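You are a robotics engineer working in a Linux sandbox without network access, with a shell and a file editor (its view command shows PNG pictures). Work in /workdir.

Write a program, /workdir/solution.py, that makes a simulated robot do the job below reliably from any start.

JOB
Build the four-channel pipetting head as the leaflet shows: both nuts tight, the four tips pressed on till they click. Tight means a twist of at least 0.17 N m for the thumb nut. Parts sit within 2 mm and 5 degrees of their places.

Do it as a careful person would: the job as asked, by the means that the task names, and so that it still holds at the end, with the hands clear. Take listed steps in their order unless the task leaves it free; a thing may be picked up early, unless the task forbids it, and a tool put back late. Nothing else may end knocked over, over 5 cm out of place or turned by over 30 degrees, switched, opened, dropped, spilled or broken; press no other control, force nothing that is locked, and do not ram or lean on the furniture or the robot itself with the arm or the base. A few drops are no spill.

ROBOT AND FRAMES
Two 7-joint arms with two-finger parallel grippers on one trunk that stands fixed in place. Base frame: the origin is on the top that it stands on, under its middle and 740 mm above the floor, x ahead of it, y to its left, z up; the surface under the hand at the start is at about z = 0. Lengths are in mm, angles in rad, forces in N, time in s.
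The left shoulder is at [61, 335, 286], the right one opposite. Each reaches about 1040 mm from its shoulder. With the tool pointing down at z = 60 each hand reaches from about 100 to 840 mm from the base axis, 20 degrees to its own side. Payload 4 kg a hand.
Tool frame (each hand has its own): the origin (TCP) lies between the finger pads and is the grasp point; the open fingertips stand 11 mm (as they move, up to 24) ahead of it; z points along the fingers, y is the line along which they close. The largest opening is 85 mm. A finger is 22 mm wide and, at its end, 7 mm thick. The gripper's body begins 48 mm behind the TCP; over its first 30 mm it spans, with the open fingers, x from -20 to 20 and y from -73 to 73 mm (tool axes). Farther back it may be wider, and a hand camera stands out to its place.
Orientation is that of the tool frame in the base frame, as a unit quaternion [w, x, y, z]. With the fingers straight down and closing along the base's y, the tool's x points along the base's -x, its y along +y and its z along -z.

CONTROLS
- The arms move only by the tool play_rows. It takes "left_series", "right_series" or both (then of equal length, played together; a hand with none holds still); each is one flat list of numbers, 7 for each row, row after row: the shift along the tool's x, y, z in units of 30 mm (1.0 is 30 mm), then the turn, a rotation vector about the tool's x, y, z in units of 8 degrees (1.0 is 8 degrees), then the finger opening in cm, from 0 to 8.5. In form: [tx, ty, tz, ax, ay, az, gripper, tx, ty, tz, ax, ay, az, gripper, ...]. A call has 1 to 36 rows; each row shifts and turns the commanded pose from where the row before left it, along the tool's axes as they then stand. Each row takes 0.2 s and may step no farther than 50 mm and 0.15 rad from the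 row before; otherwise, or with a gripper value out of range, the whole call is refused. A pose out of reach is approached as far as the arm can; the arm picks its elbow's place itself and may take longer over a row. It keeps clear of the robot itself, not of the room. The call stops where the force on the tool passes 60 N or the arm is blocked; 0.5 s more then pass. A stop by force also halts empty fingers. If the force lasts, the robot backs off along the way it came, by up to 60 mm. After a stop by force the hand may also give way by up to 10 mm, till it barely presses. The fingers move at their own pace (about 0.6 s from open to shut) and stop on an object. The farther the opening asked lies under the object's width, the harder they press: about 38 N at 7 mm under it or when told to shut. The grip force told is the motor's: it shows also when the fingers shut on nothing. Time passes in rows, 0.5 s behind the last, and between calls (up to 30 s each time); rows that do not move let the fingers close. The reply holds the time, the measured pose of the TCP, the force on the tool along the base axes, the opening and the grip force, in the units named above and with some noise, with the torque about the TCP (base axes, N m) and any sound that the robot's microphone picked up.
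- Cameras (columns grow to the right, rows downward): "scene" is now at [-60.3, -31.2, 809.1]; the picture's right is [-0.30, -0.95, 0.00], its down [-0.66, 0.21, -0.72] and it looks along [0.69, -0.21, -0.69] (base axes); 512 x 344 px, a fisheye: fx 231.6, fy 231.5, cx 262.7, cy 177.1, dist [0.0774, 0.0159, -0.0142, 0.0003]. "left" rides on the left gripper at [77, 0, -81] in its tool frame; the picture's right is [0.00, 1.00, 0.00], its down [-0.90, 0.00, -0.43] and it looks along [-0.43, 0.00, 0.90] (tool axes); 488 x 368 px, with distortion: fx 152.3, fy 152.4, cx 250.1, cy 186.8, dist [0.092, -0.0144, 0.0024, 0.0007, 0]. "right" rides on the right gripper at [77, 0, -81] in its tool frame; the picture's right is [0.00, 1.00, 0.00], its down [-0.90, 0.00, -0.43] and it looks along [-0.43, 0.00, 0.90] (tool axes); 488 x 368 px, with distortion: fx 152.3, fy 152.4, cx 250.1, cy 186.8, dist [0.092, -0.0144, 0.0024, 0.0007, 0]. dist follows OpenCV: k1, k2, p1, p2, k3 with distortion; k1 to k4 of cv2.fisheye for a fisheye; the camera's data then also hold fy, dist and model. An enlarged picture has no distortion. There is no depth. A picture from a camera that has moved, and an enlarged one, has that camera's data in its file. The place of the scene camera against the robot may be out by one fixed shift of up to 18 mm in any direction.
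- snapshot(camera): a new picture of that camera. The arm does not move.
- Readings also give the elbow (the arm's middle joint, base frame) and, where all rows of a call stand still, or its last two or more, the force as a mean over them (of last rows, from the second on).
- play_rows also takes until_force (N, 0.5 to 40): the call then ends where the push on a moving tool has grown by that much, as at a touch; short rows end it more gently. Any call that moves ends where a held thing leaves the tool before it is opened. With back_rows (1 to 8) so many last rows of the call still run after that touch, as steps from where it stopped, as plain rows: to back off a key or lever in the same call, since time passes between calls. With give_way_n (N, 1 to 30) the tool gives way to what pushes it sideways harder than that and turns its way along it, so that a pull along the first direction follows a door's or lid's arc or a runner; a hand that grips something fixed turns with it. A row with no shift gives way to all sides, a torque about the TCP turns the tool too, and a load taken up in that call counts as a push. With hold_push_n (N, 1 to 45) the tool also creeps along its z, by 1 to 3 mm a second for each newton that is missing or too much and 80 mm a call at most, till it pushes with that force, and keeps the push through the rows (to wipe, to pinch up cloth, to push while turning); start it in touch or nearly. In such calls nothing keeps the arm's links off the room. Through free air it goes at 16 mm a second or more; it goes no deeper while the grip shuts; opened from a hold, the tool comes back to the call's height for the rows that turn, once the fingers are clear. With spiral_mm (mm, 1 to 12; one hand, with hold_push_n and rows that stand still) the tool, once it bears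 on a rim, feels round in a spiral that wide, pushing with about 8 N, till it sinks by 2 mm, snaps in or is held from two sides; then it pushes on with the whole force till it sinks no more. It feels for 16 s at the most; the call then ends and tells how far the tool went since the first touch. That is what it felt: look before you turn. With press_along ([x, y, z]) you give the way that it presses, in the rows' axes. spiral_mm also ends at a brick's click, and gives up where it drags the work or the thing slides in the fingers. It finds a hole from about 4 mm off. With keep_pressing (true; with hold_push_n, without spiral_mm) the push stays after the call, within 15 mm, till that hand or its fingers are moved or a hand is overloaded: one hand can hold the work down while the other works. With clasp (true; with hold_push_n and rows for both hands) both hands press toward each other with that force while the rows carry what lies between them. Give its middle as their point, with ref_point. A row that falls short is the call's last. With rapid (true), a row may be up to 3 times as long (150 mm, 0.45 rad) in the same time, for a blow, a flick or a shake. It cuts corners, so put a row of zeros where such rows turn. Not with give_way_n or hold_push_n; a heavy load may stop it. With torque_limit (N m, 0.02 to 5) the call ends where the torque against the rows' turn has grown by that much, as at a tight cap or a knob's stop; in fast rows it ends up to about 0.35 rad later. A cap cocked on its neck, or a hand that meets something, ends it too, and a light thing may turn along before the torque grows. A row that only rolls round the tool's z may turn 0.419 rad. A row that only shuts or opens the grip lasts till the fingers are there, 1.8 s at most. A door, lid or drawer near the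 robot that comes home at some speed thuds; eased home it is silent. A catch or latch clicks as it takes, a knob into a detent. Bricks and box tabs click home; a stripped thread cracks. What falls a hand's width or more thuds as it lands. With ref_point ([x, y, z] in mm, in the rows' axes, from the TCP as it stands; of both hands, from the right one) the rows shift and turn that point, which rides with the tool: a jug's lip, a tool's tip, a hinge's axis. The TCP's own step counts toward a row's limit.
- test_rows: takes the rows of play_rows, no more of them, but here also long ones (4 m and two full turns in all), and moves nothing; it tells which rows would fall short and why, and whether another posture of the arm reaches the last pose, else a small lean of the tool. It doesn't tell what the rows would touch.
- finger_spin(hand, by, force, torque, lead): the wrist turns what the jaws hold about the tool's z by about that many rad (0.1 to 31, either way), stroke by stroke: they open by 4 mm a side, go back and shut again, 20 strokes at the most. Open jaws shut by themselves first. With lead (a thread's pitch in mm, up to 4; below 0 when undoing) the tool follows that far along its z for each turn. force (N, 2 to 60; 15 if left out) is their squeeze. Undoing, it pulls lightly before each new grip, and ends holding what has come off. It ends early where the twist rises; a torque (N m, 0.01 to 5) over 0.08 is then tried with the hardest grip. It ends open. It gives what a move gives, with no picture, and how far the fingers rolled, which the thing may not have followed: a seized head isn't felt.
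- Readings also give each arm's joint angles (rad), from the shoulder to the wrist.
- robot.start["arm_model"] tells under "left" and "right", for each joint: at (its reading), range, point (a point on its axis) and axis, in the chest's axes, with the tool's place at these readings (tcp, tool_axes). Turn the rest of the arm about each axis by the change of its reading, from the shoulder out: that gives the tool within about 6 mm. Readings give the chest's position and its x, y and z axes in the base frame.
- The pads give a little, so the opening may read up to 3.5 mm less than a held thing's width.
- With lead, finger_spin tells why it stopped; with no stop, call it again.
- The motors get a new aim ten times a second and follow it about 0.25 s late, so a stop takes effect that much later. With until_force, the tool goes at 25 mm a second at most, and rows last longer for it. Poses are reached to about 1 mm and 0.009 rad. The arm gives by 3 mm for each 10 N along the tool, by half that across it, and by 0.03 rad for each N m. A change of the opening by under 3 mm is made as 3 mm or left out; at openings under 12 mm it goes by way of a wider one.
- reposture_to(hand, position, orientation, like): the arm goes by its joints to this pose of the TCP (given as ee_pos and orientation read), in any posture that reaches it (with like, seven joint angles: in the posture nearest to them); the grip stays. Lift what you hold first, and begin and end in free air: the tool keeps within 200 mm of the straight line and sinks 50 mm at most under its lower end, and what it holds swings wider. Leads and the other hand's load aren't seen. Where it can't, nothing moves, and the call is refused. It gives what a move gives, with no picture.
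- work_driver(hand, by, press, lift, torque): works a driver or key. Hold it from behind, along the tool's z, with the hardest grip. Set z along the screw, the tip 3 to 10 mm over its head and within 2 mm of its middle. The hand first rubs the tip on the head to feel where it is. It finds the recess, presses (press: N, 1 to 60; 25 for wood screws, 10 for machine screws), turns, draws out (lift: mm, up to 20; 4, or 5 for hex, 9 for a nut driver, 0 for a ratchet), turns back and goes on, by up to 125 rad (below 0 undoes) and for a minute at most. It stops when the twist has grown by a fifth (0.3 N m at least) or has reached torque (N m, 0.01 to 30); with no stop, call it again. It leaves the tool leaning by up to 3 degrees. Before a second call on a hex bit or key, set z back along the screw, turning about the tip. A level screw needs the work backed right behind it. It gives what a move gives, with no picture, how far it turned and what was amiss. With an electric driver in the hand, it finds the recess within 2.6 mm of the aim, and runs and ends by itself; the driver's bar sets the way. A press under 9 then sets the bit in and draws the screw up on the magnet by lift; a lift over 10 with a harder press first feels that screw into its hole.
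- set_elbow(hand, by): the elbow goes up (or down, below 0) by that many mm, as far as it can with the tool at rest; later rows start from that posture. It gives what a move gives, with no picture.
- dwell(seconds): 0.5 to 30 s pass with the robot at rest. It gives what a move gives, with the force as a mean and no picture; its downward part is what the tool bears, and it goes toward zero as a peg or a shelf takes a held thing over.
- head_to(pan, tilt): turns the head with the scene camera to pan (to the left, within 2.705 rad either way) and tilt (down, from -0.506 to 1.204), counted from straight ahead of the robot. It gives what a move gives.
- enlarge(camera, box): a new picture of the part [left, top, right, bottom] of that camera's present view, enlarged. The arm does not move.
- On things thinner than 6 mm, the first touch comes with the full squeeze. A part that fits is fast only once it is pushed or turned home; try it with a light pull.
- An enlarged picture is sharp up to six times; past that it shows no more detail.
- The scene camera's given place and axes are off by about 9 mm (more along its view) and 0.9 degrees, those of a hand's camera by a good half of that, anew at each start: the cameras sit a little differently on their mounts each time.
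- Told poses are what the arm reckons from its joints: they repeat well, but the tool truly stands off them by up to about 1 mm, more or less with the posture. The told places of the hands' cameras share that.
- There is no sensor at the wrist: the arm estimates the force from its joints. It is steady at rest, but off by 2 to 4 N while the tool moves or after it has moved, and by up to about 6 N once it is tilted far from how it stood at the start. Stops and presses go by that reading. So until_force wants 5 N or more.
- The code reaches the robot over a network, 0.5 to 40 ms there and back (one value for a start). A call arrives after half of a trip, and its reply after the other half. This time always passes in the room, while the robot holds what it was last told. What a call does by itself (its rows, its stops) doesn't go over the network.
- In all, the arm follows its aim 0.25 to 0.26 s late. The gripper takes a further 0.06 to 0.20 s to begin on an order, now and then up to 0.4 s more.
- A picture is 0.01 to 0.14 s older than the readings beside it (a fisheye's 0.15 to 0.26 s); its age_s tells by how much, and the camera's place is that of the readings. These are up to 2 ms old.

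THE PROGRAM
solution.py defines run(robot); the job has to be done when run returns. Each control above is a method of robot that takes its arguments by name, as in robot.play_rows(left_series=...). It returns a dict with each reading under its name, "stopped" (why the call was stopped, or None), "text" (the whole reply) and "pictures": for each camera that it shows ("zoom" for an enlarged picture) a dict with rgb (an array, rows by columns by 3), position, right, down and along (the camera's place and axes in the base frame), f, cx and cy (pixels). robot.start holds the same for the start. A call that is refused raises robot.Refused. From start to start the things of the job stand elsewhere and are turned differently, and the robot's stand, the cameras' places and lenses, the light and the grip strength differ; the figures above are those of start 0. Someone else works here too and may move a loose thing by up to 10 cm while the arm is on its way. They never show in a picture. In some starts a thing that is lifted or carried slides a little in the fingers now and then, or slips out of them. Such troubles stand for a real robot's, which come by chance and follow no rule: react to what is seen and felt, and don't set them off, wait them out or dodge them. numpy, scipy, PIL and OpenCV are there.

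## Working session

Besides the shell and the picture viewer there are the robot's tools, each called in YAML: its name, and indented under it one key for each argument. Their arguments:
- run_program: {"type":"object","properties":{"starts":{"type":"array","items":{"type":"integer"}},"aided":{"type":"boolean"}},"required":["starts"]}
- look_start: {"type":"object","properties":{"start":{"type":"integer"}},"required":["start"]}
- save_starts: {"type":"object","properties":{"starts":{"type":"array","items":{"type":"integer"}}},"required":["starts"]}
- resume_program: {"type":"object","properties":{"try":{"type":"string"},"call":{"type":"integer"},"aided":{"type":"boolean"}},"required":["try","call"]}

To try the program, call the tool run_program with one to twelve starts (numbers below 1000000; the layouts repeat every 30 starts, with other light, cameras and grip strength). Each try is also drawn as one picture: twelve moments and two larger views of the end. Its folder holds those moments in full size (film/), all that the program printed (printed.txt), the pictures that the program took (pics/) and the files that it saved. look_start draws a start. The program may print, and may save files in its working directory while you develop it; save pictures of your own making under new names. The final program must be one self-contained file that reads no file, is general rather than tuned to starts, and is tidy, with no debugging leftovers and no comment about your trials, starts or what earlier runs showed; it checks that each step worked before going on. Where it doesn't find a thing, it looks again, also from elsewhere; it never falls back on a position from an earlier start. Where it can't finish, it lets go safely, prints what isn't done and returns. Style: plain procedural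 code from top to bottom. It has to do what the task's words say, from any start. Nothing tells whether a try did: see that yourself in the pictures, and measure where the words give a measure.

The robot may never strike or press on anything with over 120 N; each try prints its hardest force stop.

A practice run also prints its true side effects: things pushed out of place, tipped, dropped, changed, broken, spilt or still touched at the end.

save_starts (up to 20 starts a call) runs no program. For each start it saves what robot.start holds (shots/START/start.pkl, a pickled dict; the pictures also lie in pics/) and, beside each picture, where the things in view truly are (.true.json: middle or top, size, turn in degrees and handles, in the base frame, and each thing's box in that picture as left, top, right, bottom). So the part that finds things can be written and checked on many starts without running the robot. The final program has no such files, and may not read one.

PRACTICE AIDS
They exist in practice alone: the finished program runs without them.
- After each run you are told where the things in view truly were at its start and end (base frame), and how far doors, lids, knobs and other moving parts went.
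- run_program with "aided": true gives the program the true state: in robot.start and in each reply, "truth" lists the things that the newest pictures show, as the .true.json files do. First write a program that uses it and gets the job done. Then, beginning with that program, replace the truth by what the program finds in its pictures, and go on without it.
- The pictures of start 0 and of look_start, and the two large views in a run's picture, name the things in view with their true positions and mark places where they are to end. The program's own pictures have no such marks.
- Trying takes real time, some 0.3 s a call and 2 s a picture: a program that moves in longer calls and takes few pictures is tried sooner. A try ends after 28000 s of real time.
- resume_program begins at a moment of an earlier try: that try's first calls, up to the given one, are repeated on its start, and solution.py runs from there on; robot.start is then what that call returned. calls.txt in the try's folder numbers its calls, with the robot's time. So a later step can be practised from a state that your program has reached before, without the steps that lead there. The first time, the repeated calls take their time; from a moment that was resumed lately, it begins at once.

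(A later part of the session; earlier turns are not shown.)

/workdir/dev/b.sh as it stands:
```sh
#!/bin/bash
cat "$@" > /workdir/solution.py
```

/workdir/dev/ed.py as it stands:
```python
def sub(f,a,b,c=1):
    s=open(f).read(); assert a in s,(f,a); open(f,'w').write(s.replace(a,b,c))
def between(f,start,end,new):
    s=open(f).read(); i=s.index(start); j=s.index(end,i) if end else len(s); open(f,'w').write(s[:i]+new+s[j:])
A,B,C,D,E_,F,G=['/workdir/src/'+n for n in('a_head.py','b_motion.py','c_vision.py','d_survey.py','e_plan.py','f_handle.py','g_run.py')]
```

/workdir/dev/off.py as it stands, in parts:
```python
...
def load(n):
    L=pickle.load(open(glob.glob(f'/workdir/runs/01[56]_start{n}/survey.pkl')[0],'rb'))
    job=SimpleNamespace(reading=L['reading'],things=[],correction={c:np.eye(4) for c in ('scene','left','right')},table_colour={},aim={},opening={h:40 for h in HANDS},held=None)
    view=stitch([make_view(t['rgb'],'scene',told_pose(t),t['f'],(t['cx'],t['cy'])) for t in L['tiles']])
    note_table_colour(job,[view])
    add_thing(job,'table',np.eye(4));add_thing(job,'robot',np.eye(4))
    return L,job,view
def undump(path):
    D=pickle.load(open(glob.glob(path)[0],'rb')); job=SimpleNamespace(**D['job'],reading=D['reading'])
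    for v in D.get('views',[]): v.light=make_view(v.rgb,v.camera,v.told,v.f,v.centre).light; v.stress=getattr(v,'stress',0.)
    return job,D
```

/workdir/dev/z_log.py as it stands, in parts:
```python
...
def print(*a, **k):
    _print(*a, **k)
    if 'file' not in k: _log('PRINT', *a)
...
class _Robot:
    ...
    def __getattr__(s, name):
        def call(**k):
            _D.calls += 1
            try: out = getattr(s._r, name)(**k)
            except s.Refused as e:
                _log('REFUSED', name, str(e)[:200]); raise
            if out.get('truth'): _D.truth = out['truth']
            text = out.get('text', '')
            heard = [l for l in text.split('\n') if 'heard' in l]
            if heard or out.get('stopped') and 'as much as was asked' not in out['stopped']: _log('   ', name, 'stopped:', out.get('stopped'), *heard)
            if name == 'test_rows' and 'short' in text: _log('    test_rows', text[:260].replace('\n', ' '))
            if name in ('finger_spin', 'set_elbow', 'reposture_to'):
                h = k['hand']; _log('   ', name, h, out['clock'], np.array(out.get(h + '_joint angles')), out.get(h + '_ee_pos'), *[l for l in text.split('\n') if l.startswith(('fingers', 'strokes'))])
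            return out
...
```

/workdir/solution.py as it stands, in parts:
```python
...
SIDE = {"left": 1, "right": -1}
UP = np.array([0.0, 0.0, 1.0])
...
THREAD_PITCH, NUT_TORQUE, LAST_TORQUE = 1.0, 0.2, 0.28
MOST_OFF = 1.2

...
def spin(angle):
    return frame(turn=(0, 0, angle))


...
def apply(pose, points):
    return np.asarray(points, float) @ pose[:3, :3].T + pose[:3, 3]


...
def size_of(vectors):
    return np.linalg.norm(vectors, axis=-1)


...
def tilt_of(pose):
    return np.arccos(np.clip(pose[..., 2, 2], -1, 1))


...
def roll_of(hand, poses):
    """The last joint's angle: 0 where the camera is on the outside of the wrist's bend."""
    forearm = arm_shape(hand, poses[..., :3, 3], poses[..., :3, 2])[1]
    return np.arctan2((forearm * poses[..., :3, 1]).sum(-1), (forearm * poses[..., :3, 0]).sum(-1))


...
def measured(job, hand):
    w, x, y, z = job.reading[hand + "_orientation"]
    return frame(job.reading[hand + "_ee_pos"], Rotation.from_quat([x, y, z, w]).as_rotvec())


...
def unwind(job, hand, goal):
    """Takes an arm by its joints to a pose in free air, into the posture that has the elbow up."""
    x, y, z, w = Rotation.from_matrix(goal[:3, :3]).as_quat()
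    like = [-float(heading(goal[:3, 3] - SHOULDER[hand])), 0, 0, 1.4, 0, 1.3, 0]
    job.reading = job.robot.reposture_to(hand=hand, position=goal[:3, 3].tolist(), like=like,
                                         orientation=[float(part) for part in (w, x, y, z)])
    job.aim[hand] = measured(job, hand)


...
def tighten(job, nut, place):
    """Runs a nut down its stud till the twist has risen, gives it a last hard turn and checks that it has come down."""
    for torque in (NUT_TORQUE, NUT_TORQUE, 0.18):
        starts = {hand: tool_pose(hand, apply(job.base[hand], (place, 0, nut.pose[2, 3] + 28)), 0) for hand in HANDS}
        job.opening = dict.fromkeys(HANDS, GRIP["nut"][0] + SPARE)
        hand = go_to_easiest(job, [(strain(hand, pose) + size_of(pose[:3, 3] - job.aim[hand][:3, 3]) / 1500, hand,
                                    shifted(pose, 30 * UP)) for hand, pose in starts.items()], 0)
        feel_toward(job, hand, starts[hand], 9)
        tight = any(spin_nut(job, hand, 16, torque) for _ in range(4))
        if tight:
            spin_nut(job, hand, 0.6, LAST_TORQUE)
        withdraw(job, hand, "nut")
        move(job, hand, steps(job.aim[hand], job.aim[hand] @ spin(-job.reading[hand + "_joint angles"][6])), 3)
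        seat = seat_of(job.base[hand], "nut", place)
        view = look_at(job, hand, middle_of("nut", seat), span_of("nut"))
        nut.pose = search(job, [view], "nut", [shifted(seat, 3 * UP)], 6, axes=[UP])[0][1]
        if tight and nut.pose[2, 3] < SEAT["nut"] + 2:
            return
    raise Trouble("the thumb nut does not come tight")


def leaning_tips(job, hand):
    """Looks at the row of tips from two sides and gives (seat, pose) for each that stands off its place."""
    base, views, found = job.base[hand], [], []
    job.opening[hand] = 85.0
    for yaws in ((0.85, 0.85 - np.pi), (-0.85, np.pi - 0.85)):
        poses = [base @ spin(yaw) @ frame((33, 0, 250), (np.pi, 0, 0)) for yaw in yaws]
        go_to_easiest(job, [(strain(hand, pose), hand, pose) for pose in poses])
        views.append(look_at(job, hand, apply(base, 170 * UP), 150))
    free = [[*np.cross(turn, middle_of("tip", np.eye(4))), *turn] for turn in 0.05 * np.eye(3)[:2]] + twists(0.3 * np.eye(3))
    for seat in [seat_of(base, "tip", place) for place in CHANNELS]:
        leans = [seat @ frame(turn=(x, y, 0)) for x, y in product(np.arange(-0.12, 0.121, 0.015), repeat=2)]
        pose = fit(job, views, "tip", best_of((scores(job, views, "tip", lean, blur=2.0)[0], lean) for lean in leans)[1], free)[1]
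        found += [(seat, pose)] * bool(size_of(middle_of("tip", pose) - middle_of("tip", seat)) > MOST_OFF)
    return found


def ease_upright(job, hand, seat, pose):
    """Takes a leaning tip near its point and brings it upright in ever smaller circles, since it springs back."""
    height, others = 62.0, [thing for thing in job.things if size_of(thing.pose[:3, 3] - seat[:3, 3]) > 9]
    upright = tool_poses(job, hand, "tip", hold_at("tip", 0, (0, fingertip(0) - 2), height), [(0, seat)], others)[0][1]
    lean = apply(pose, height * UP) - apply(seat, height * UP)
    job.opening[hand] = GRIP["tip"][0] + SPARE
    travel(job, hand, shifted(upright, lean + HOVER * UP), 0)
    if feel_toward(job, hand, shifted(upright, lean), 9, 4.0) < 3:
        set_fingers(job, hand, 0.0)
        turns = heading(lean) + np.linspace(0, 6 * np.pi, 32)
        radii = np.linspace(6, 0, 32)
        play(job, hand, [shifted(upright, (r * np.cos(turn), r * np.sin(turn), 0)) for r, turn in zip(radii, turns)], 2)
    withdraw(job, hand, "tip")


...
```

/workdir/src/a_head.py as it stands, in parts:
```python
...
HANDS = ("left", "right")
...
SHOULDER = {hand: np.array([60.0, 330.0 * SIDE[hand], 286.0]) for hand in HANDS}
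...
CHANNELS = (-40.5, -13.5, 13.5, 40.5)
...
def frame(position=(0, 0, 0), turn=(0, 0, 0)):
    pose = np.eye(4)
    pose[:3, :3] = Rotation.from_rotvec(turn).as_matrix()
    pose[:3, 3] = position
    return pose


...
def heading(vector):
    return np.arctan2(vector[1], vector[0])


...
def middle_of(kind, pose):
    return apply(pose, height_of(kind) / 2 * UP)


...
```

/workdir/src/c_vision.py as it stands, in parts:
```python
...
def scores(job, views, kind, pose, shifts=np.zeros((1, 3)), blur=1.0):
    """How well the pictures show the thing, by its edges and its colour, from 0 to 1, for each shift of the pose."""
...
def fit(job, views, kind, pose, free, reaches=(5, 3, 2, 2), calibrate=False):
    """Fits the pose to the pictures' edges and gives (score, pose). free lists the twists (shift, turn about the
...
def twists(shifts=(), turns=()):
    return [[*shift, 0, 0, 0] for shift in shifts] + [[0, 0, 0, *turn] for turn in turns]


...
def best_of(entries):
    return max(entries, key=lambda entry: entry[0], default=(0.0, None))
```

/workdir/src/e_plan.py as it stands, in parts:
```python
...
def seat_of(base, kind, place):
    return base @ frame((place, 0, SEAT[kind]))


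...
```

```bash
cd /workdir; cut -c1-200 runs/026_start35/log.txt | grep -v reposture; tail -5 runs/026_start35/printed.txt
```

```text
1048.7 c1     set_elbow left 1050.6 [ 0.62  0.46 -0.44  1.67  0.23  1.05  2.21] [330.4, -22.5, 199.7]
1068.7 c11 locate tip right 0.57 [ 387.67 -229.68   12.  ] tilt 0.00 moved [ 0.07 -0.49 -0.  ] TRUE d=[-0.33  0.32 -0.  ] tilt 0 001_loc.jpg
1068.7 c12 grasp tip right hold [ 0.   0.  37.7] lean -0.00 tilt 0.00 roll 1.13 strain 0.53
1074.9 c15   feel 9  off [ 0.63 -1.42  0.5 ] F [0.4, -1.5, 2.1] 
1083.9 c21   held 1 0.57 0.54 d [-0.   -0.11  0.16] dlean 0.000 open 11.5 TRUE d=[ 0.28 -0.48  0.2 ] tilt 1 002_held.jpg
1087.7 c23   feel 9 touch off [0.74 0.35 4.  ] F [1.4, -2.5, 2.5] foot 133.2
1087.7 c24     play_rows stopped: None heard: snap
1090.2 c24   feel 22  off [-0.3  0.3  8.3] F [0.9, -3.8, 16.7] foot 127.5
1094.2 c27 seat tip 0.65 [0.35 0.7  0.13] TRUE d=[-0.14 -0.52 -0.  ] tilt 0 003_seat.jpg real 106
1110.4 c37 locate tip left 0.58 [ 394.3  -187.06   12.  ] tilt 0.00 moved [1.48 1.03 0.  ] TRUE d=[0.3  0.94 0.  ] tilt 0 004_loc.jpg
1110.4 c38 grasp tip left hold [ 0.   0.  37.7] lean -0.00 tilt 0.00 roll -0.72 strain 0.00
1116.4 c41   feel 9  off [ 0.6  -0.04 -0.3 ] F [1.5, -1.4, 1.7] 
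1124.3 c47   held 1 0.25 0.26 d [-0.05 -0.15 16.55] dlean 0.000 open 12.0 TRUE d=[0.2  0.54 0.1 ] tilt 0 005_held.jpg
1128.1 c49   feel 9 touch off [0.71 0.48 3.4 ] F [-0.3, -0.6, 2.1] foot 132.6
1134.0 c55     play_rows stopped: None heard: snap
1136.6 c55   feel 22  off [1.54 0.03 8.89] F [-0.5, 4.4, 19.4] foot 139.5
1140.6 c58 seat tip 0.44 [-0.31 -0.59 -0.06] TRUE d=[-0.31  4.96  0.  ] tilt 7 006_seat.jpg real 226
1156.3 c68 locate tip right 0.61 [ 381.27 -271.3    12.  ] tilt 0.00 moved [-1.96 -1.08  0.  ] TRUE d=[-0.73 -0.3   0.  ] tilt 0 007_loc.jpg
1156.3 c69 grasp tip right hold [ 0.   0.  37.7] lean -0.00 tilt 0.00 roll 0.27 strain 0.62
1162.3 c72   feel 9  off [ 0.23 -0.   -0.  ] F [1.8, -1.9, 1.9] 
1170.5 c78   held 1 0.37 0.37 d [-0.    0.2   0.22] dlean 0.000 open 12.8 TRUE d=[-0.88  0.32 -0.6 ] tilt 3 008_held.jpg
1174.0 c80   feel 9  off [0.77 0.63 3.9 ] F [1.9, -4.0, 8.5] foot 133.1
1180.1 c86     play_rows stopped: None heard: snap
1182.6 c86   feel 22  off [0.13 3.45 8.21] F [0.6, -0.9, 15.7] foot 135.4
1186.7 c89 seat tip 0.63 [ 0.17 -0.01  0.01] TRUE d=[ 0.05  0.48 -0.  ] tilt 2 009_seat.jpg real 335
1202.2 c99 locate tip left 0.60 [ 400.74 -146.09   12.  ] tilt 0.00 moved [-0.24  0.14  0.  ] TRUE d=[-0.26 -0.09  0.  ] tilt 0 010_loc.jpg
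1202.2 c100 grasp tip left hold [ 0.   0.  37.7] lean -0.00 tilt 0.00 roll 1.20 strain 0.00
1208.3 c103   feel 9  off [ 0.36 -0.21  0.3 ] F [2.8, -0.5, 2.3] 
1218.2 c109   held 1 0.25 0.28 d [ 0.03  0.09 15.92] dlean 0.000 open 12.5 TRUE d=[ 0.19  0.75 -0.3 ] tilt 0 011_held.jpg
1222.2 c111   feel 9 touch off [-0.26  0.1   4.1 ] F [1.7, -1.3, 3.4] foot 133.3
1222.2 c112     play_rows stopped: None heard: snap
1224.8 c112   feel 22  off [0.2 0.  8. ] F [-1.6, 3.3, 19.7] foot 127.3
1228.8 c115 seat tip 0.48 [-0.64  0.03 -0.  ] TRUE d=[ 0.35 -0.03  0.  ] tilt 0 012_seat.jpg real 437
1236.8 c121   tip 0.68 [-0.53  0.83  0.07] tilt 0.9 TRUE d=[-1.17  0.79  0.07] tilt 0
1236.8 c121   tip 0.55 [-0.43 -3.59 -0.05] tilt 5.3 TRUE d=[-0.74  0.37 -0.05] tilt 6
1236.8 c121   tip 0.56 [-0.92 -0.45  0.09] tilt 1.5 TRUE d=[-0.89  0.51  0.09] tilt 2
1236.8 c121   tip 0.59 [-1.27  0.19  0.02] tilt 1.4 TRUE d=[-0.91  0.15  0.02] tilt 0
1236.8 c121 leaning 2 left 013_tips.jpg
1245.8 c124   feel 9  off [ 0.4  -0.34  0.84] F [1.7, -0.8, 3.1] 
1262.7 c131   feel 9  off [ 0.2  -0.38  1.19] F [1.9, -1.6, 3.3] 
1283.0 c141   tip 0.66 [-0.58  0.73  0.05] tilt 0.8 TRUE d=[-1.22  0.69  0.05] tilt 0
1283.0 c141   tip 0.60 [-0.64  0.01  0.05] tilt 0.6 TRUE d=[-0.95 -0.03  0.05] tilt 1
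1283.0 c141   tip 0.52 [-0.87 -0.52  0.1 ] tilt 1.4 TRUE d=[-0.84  0.44  0.1 ] tilt 1
1283.0 c141   tip 0.57 [-1.28  0.28  0.04] tilt 1.3 TRUE d=[-0.92  0.24  0.04] tilt 0
1283.0 c141 leaning 1 left 014_tips.jpg
1292.0 c144   feel 9  off [-0.21 -0.21  0.57] F [1.8, -2.4, 2.6] 
1312.3 c154   tip 0.68 [-0.56  0.65  0.03] tilt 0.8 TRUE d=[-1.2   0.61  0.03] tilt 0
1312.3 c154   tip 0.60 [-0.65  0.04  0.02] tilt 0.6 TRUE d=[-0.96  0.01  0.02] tilt 1
1312.3 c154   tip 0.52 [-0.92 -0.34  0.14] tilt 1.4 TRUE d=[-0.89  0.63  0.14] tilt 1
1312.3 c154   tip 0.59 [-0.7   0.59  0.03] tilt 0.9 TRUE d=[-0.34  0.56  0.03] tilt 0
1312.3 c154 leaning 0 left 015_tips.jpg
```

```bash
cd /workdir && cat > dev/e12.py <<'E'
exec(open('dev/off.py').read())
for f in sorted(glob.glob(sys.argv[1])):
  job,D=undump(f); views=D['views']; base=job.base[views[0].camera]
  for pr in (0.3,1.5):
    free = [[*np.cross(turn, middle_of("tip", np.eye(4))), *turn] for turn in 0.05 * np.eye(3)[:2]] + twists(pr * np.eye(3))
    out=[]
    for seat in [seat_of(base, "tip", place) for place in CHANNELS]:
        leans = [seat @ frame(turn=(x, y, 0)) for x, y in product(np.arange(-0.12, 0.121, 0.015), repeat=2)]
        s,pose = fit(job, views, "tip", best_of((scores(job, views, "tip", lean, blur=2.0)[0], lean) for lean in leans)[1], free)
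        out.append('%.2f %s %s'%(s,pose[:3,3]-seat[:3,3],np.degrees(pose[:2,2])))
    print(f[-12:],pr,' | '.join(out))
E
python3 dev/e12.py 'runs/026*/dbg/*tips.pkl'
```

```text
013_tips.pkl 0.3 0.68 [-0.14  0.28  0.07] [-0.54  0.75] | 0.55 [-0.09  0.25  0.12] [-0.47 -5.25] | 0.56 [-0.12  0.27  0.1 ] [-1.09 -0.98] | 0.59 [-0.23  0.13  0.03] [-1.41  0.08]
013_tips.pkl 1.5 0.71 [-0.32  0.94 -0.24] [-0.44  0.08] | 0.59 [-0.53  0.72  0.6 ] [ 0.  -5.7] | 0.60 [-0.7  0.9  0.6] [-0.5  -1.61] | 0.61 [-0.59  0.37  0.03] [-0.88 -0.2 ]
014_tips.pkl 0.3 0.66 [-0.18  0.25  0.06] [-0.55  0.64] | 0.60 [-0.25  0.25  0.05] [-0.53 -0.33] | 0.52 [-0.18  0.2   0.11] [-0.94 -0.99] | 0.57 [-0.3   0.13  0.05] [-1.33  0.2 ]
014_tips.pkl 1.5 0.69 [-0.41  0.8  -0.19] [-0.39  0.09] | 0.64 [-0.71  0.79 -0.23] [-0.09 -0.85] | 0.59 [-0.75  0.7   0.67] [-0.38 -1.49] | 0.60 [-0.81  0.34  0.16] [-0.67 -0.05]
015_tips.pkl 0.3 0.68 [-0.11  0.27  0.04] [-0.61  0.52] | 0.60 [-0.27  0.26  0.02] [-0.52 -0.3 ] | 0.52 [-0.2   0.35  0.15] [-0.98 -0.93] | 0.59 [-0.08  0.41  0.04] [-0.85  0.25]
015_tips.pkl 1.5 0.70 [-0.4   0.93 -0.22] [-0.41 -0.01] | 0.64 [-0.71  0.79  0.41] [-0.04 -0.78] | 0.59 [-0.74  0.94  0.69] [-0.39 -1.54] | 0.64 [-0.16  0.96  0.51] [-0.5  -0.35]
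```

View /workdir/runs/026_start35/dbg/013_tips.jpg

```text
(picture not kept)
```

```bash
cd /workdir && python3 - <<'E'
exec(open('dev/ed.py').read())
sub(F,'+ twists(0.3 * np.eye(3))\n    for seat in','+ twists(1.5 * np.eye(3))\n    for seat in')
sub(F,'found += [(seat, pose)] * bool(size_of(middle_of("tip", pose) - middle_of("tip", seat)) > MOST_OFF)','found += [(seat, pose)] * bool(tilt_of(pose) > MOST_TILT)')
sub(F,'lean = apply(pose, height * UP) - apply(seat, height * UP)','lean = height * (pose[:3, 2] - UP)')
sub(F,'for each that stands off its place','for each that leans')
sub(A,'MOST_OFF = 1.2','MOST_TILT = 0.03')
exec(open('dev/off.py').read())
for f in sorted(glob.glob('runs/022_start35/dbg/*loc.pkl'))[:5]:
    job,D=undump(f); h=D['views'][0].camera
    print(h,roll_of(h,measured(job,h)),job.reading[h+'_joint angles'][6])
E
dev/b.sh src/*.py dev/z_log.py; python3 -m pyflakes solution.py 2>&1 | head
```

```text
right -0.3364714545028695 -0.588
right 0.02889339711258713 -0.101
right 0.23805809246633045 0.105
right 0.4419709579061533 0.295
left 1.3952881185885881 -1.234
python3.13: No module named pyflakes
```

```bash
cd /workdir && grep -h "finger_spin right" runs/022*/log.txt | head -12 | cut -c1-170; python3 - <<'E'
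exec(open('dev/off.py').read())
for f in sorted(glob.glob('runs/022_start3[34]/dbg/*loc.pkl'))[::2]:
    job,D=undump(f); h=D['views'][0].camera
    print(h,'%.2f'%roll_of(h,measured(job,h)),np.array(job.reading[h+'_joint angles']))
E
```

```text
left -1.11 [ 0.19  0.27  0.11  2.22 -0.05  0.65  1.17]
left -1.21 [ 0.27  0.31 -0.13  2.16  0.07  0.67  1.15]
left -1.23 [ 0.18  0.55 -0.23  1.99  0.2   0.63  1.03]
left 0.76 [ 0.78  0.68  0.03  1.73 -0.03  0.73 -0.73]
right -0.47 [ 1.35  0.78 -0.16  1.51  0.15  0.86 -0.58]
left -0.34 [ 1.03  0.5  -0.26  2.08  0.22  0.59  0.12]
right 0.46 [ 0.04  0.69 -0.43  1.73  0.38  0.81  0.13]
left -0.79 [ 0.73  0.92 -0.09  1.2   0.08  1.03  0.74]
left -0.96 [ 1.11  1.09 -0.43  0.77  0.39  1.34  0.8 ]
left -0.45 [ 1.08  0.95 -0.34  1.1   0.24  0.9   0.24]
right -0.04 [ 0.79  0.73 -0.53  1.51  0.41  1.02 -0.36]
right 0.50 [ 0.88  0.91 -0.6   1.15  0.49  1.22  0.19]
right 0.46 [ 0.8   1.02 -0.47  1.03  0.43  1.18  0.22]
right 1.14 [ 0.42  0.75 -0.61  1.77  0.57  0.81  0.64]
left -1.31 [ 1.06  0.6  -0.26  1.94  0.25  0.62  1.08]
left -0.21 [ 1.33  0.99 -0.03  0.97  0.03  1.18  0.2 ]
right 0.08 [-0.2   0.6  -0.21  1.98  0.18  0.84 -0.07]
left -0.75 [ 0.01  0.65  0.27  1.73 -0.23  0.78  0.96]
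left -0.20 [ 1.27  0.69 -0.16  1.72  0.15  0.74  0.07]
left -0.73 [ 1.21  0.86  0.14  1.2  -0.12  1.09  0.81]
left 0.08 [ 1.11  0.97 -0.15  0.98  0.13  1.2  -0.15]
```

```bash
cd /workdir && python3 - <<'E'
exec(open('dev/off.py').read())
for f in sorted(glob.glob('runs/022_start3[34]/dbg/*loc.pkl'))[::3]:
    job,D=undump(f); h=D['views'][0].camera
    print(h,'roll %.2f head %.2f'%(roll_of(h,measured(job,h)),heading(measured(job,h)[:3,3]-SHOULDER[h])),np.array(job.reading[h+'_joint angles']))
S=pickle.load(open('shots/0/start.pkl','rb'))
for h in HANDS:
    m=S['arm_model'][h]; print(h, m.keys() if isinstance(m,dict) else m)
    for k,v in m.items(): print('  ',k,v)
E
```

```text
left roll -1.11 head -0.11 [ 0.19  0.27  0.11  2.22 -0.05  0.65  1.17]
left roll -1.12 head -0.49 [ 0.32  0.34 -0.2   2.11  0.1   0.69  1.01]
left roll 0.76 head -0.76 [ 0.78  0.68  0.03  1.73 -0.03  0.73 -0.73]
left roll -2.15 head -1.00 [ 0.61  0.64 -0.56  1.85  0.46  0.78  1.72]
right roll 0.46 head 0.32 [ 0.04  0.69 -0.43  1.73  0.38  0.81  0.13]
left roll -1.72 head -1.23 [ 1.18  0.73 -0.07  1.61  0.07  0.8   1.66]
left roll -0.45 head -1.28 [ 1.08  0.95 -0.34  1.1   0.24  0.9   0.24]
right roll 0.08 head 1.17 [ 0.97  0.99 -0.54  0.94  0.46  1.31 -0.16]
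right roll 0.46 head 0.99 [ 0.8   1.02 -0.47  1.03  0.43  1.18  0.22]
right roll -1.67 head 1.47 [ 1.4   0.8  -0.13  1.47  0.12  0.88 -1.77]
left roll -0.21 head -1.35 [ 1.33  0.99 -0.03  0.97  0.03  1.18  0.2 ]
right roll 0.47 head 0.52 [ 0.52  0.81 -0.45  1.78  0.68  1.18  0.21]
left roll -0.20 head -1.37 [ 1.27  0.69 -0.16  1.72  0.15  0.74  0.07]
right roll 1.53 head 0.13 [-0.08  0.26 -0.23  2.4   0.12  0.49  1.4 ]
left dict_keys(['at', 'range', 'point', 'axis', 'slides', 'tcp', 'tool_axes'])
   at [0.09791, 0.32184, -0.52814, 1.41651, 0.16109, 1.44723, 2.51729]
   range [[-3.05433, 3.05433], [-2.19911, 2.19911], [-3.05433, 3.05433], [0.03491, 2.53073], [-3.05433, 3.05433], [-2.04204, 2.04204], [-3.05433, 3.05433]]
   point [[60.0, 330.0, -128.3], [60.5, 335.3, 0.0], [127.4, 335.2, 199.6], [190.1, 323.5, 400.2], [354.4, 197.5, 375.3], [439.6, 136.0, 362.2], [439.3, 135.9, 194.7]]
   axis [[0.0, 0.0, -1.0], [0.0978, 0.9952, 0.0], [0.3148, -0.0309, 0.9486], [0.5602, 0.8129, -0.1594], [0.8055, -0.5795, -0.1243], [0.584, 0.8118, -0.0003], [-0.0009, 0.0004, -1.0]]
   slides [False, False, False, False, False, False, False]
   tcp [439.2, 136.0, 52.7]
   tool_axes [[-1.0, -0.0006, 0.0009], [-0.0006, 1.0, 0.0004], [-0.0009, 0.0004, -1.0]]
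right dict_keys(['at', 'range', 'point', 'axis', 'slides', 'tcp', 'tool_axes'])
   at [-0.39619, 0.50318, -1.0013, 1.43937, 0.42307, 1.42436, 2.53422]
   range [[-3.05433, 3.05433], [-2.19911, 2.19911], [-3.05433, 3.05433], [0.03491, 2.53073], [-3.05433, 3.05433], [-2.04204, 2.04204], [-3.05433, 3.05433]]
   point [[60.0, -330.0, -128.3], [57.9, -335.0, 0.0], [149.1, -380.0, 184.3], [239.6, -414.1, 371.2], [406.0, -291.4, 344.0], [491.9, -231.4, 328.9], [492.2, -231.0, 161.4]]
   axis [[0.0, 0.0, 1.0], [0.3859, 0.9225, 0.0], [-0.4449, 0.1861, -0.8761], [-0.4726, 0.7822, 0.4061], [-0.8125, -0.5652, 0.143], [-0.5711, 0.8209, -0.0003], [-0.0025, -0.0014, 1.0]]
   slides [False, False, False, False, False, False, False]
   tcp [492.6, -230.8, 19.4]
   tool_axes [[-1.0, -0.0005, -0.0025], [-0.0005, 1.0, 0.0014], [0.0025, 0.0014, -1.0]]
```

```bash
cd /workdir && python3 - <<'E'
exec(open('dev/ed.py').read())
sub(F,'spin(-job.reading[hand + "_joint angles"][6])','spin(-SIDE[hand] * job.reading[hand + "_joint angles"][6])')
sub(B,'like = [-float(heading(goal[:3, 3] - SHOULDER[hand])),','like = [-SIDE[hand] * float(heading(goal[:3, 3] - SHOULDER[hand])),')
E
cat > dev/undef.py <<'E'
import ast,builtins,sys,symtable
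src=open('/workdir/solution.py').read(); top=symtable.symtable(src,'s','exec')
known={s.get_name() for s in top.get_symbols() if s.is_assigned() or s.is_imported() or s.is_namespace()}|set(dir(builtins))
used=set()
def walk(t):
    for s in t.get_symbols():
        if s.is_global() and s.is_referenced():
            used.add(s.get_name())
            if s.get_name() not in known: print('undefined',s.get_name(),'in',t.get_name())
    for c in t.get_children(): walk(c)
walk(top)
print('unused',[n for n in known-set(dir(builtins))-used if not n.startswith('_')])
E
dev/b.sh src/*.py dev/z_log.py; python3 dev/undef.py; cp -r src old/src_027
```

```text
unused ['SLIDE_AND_RISE', 'run']
```

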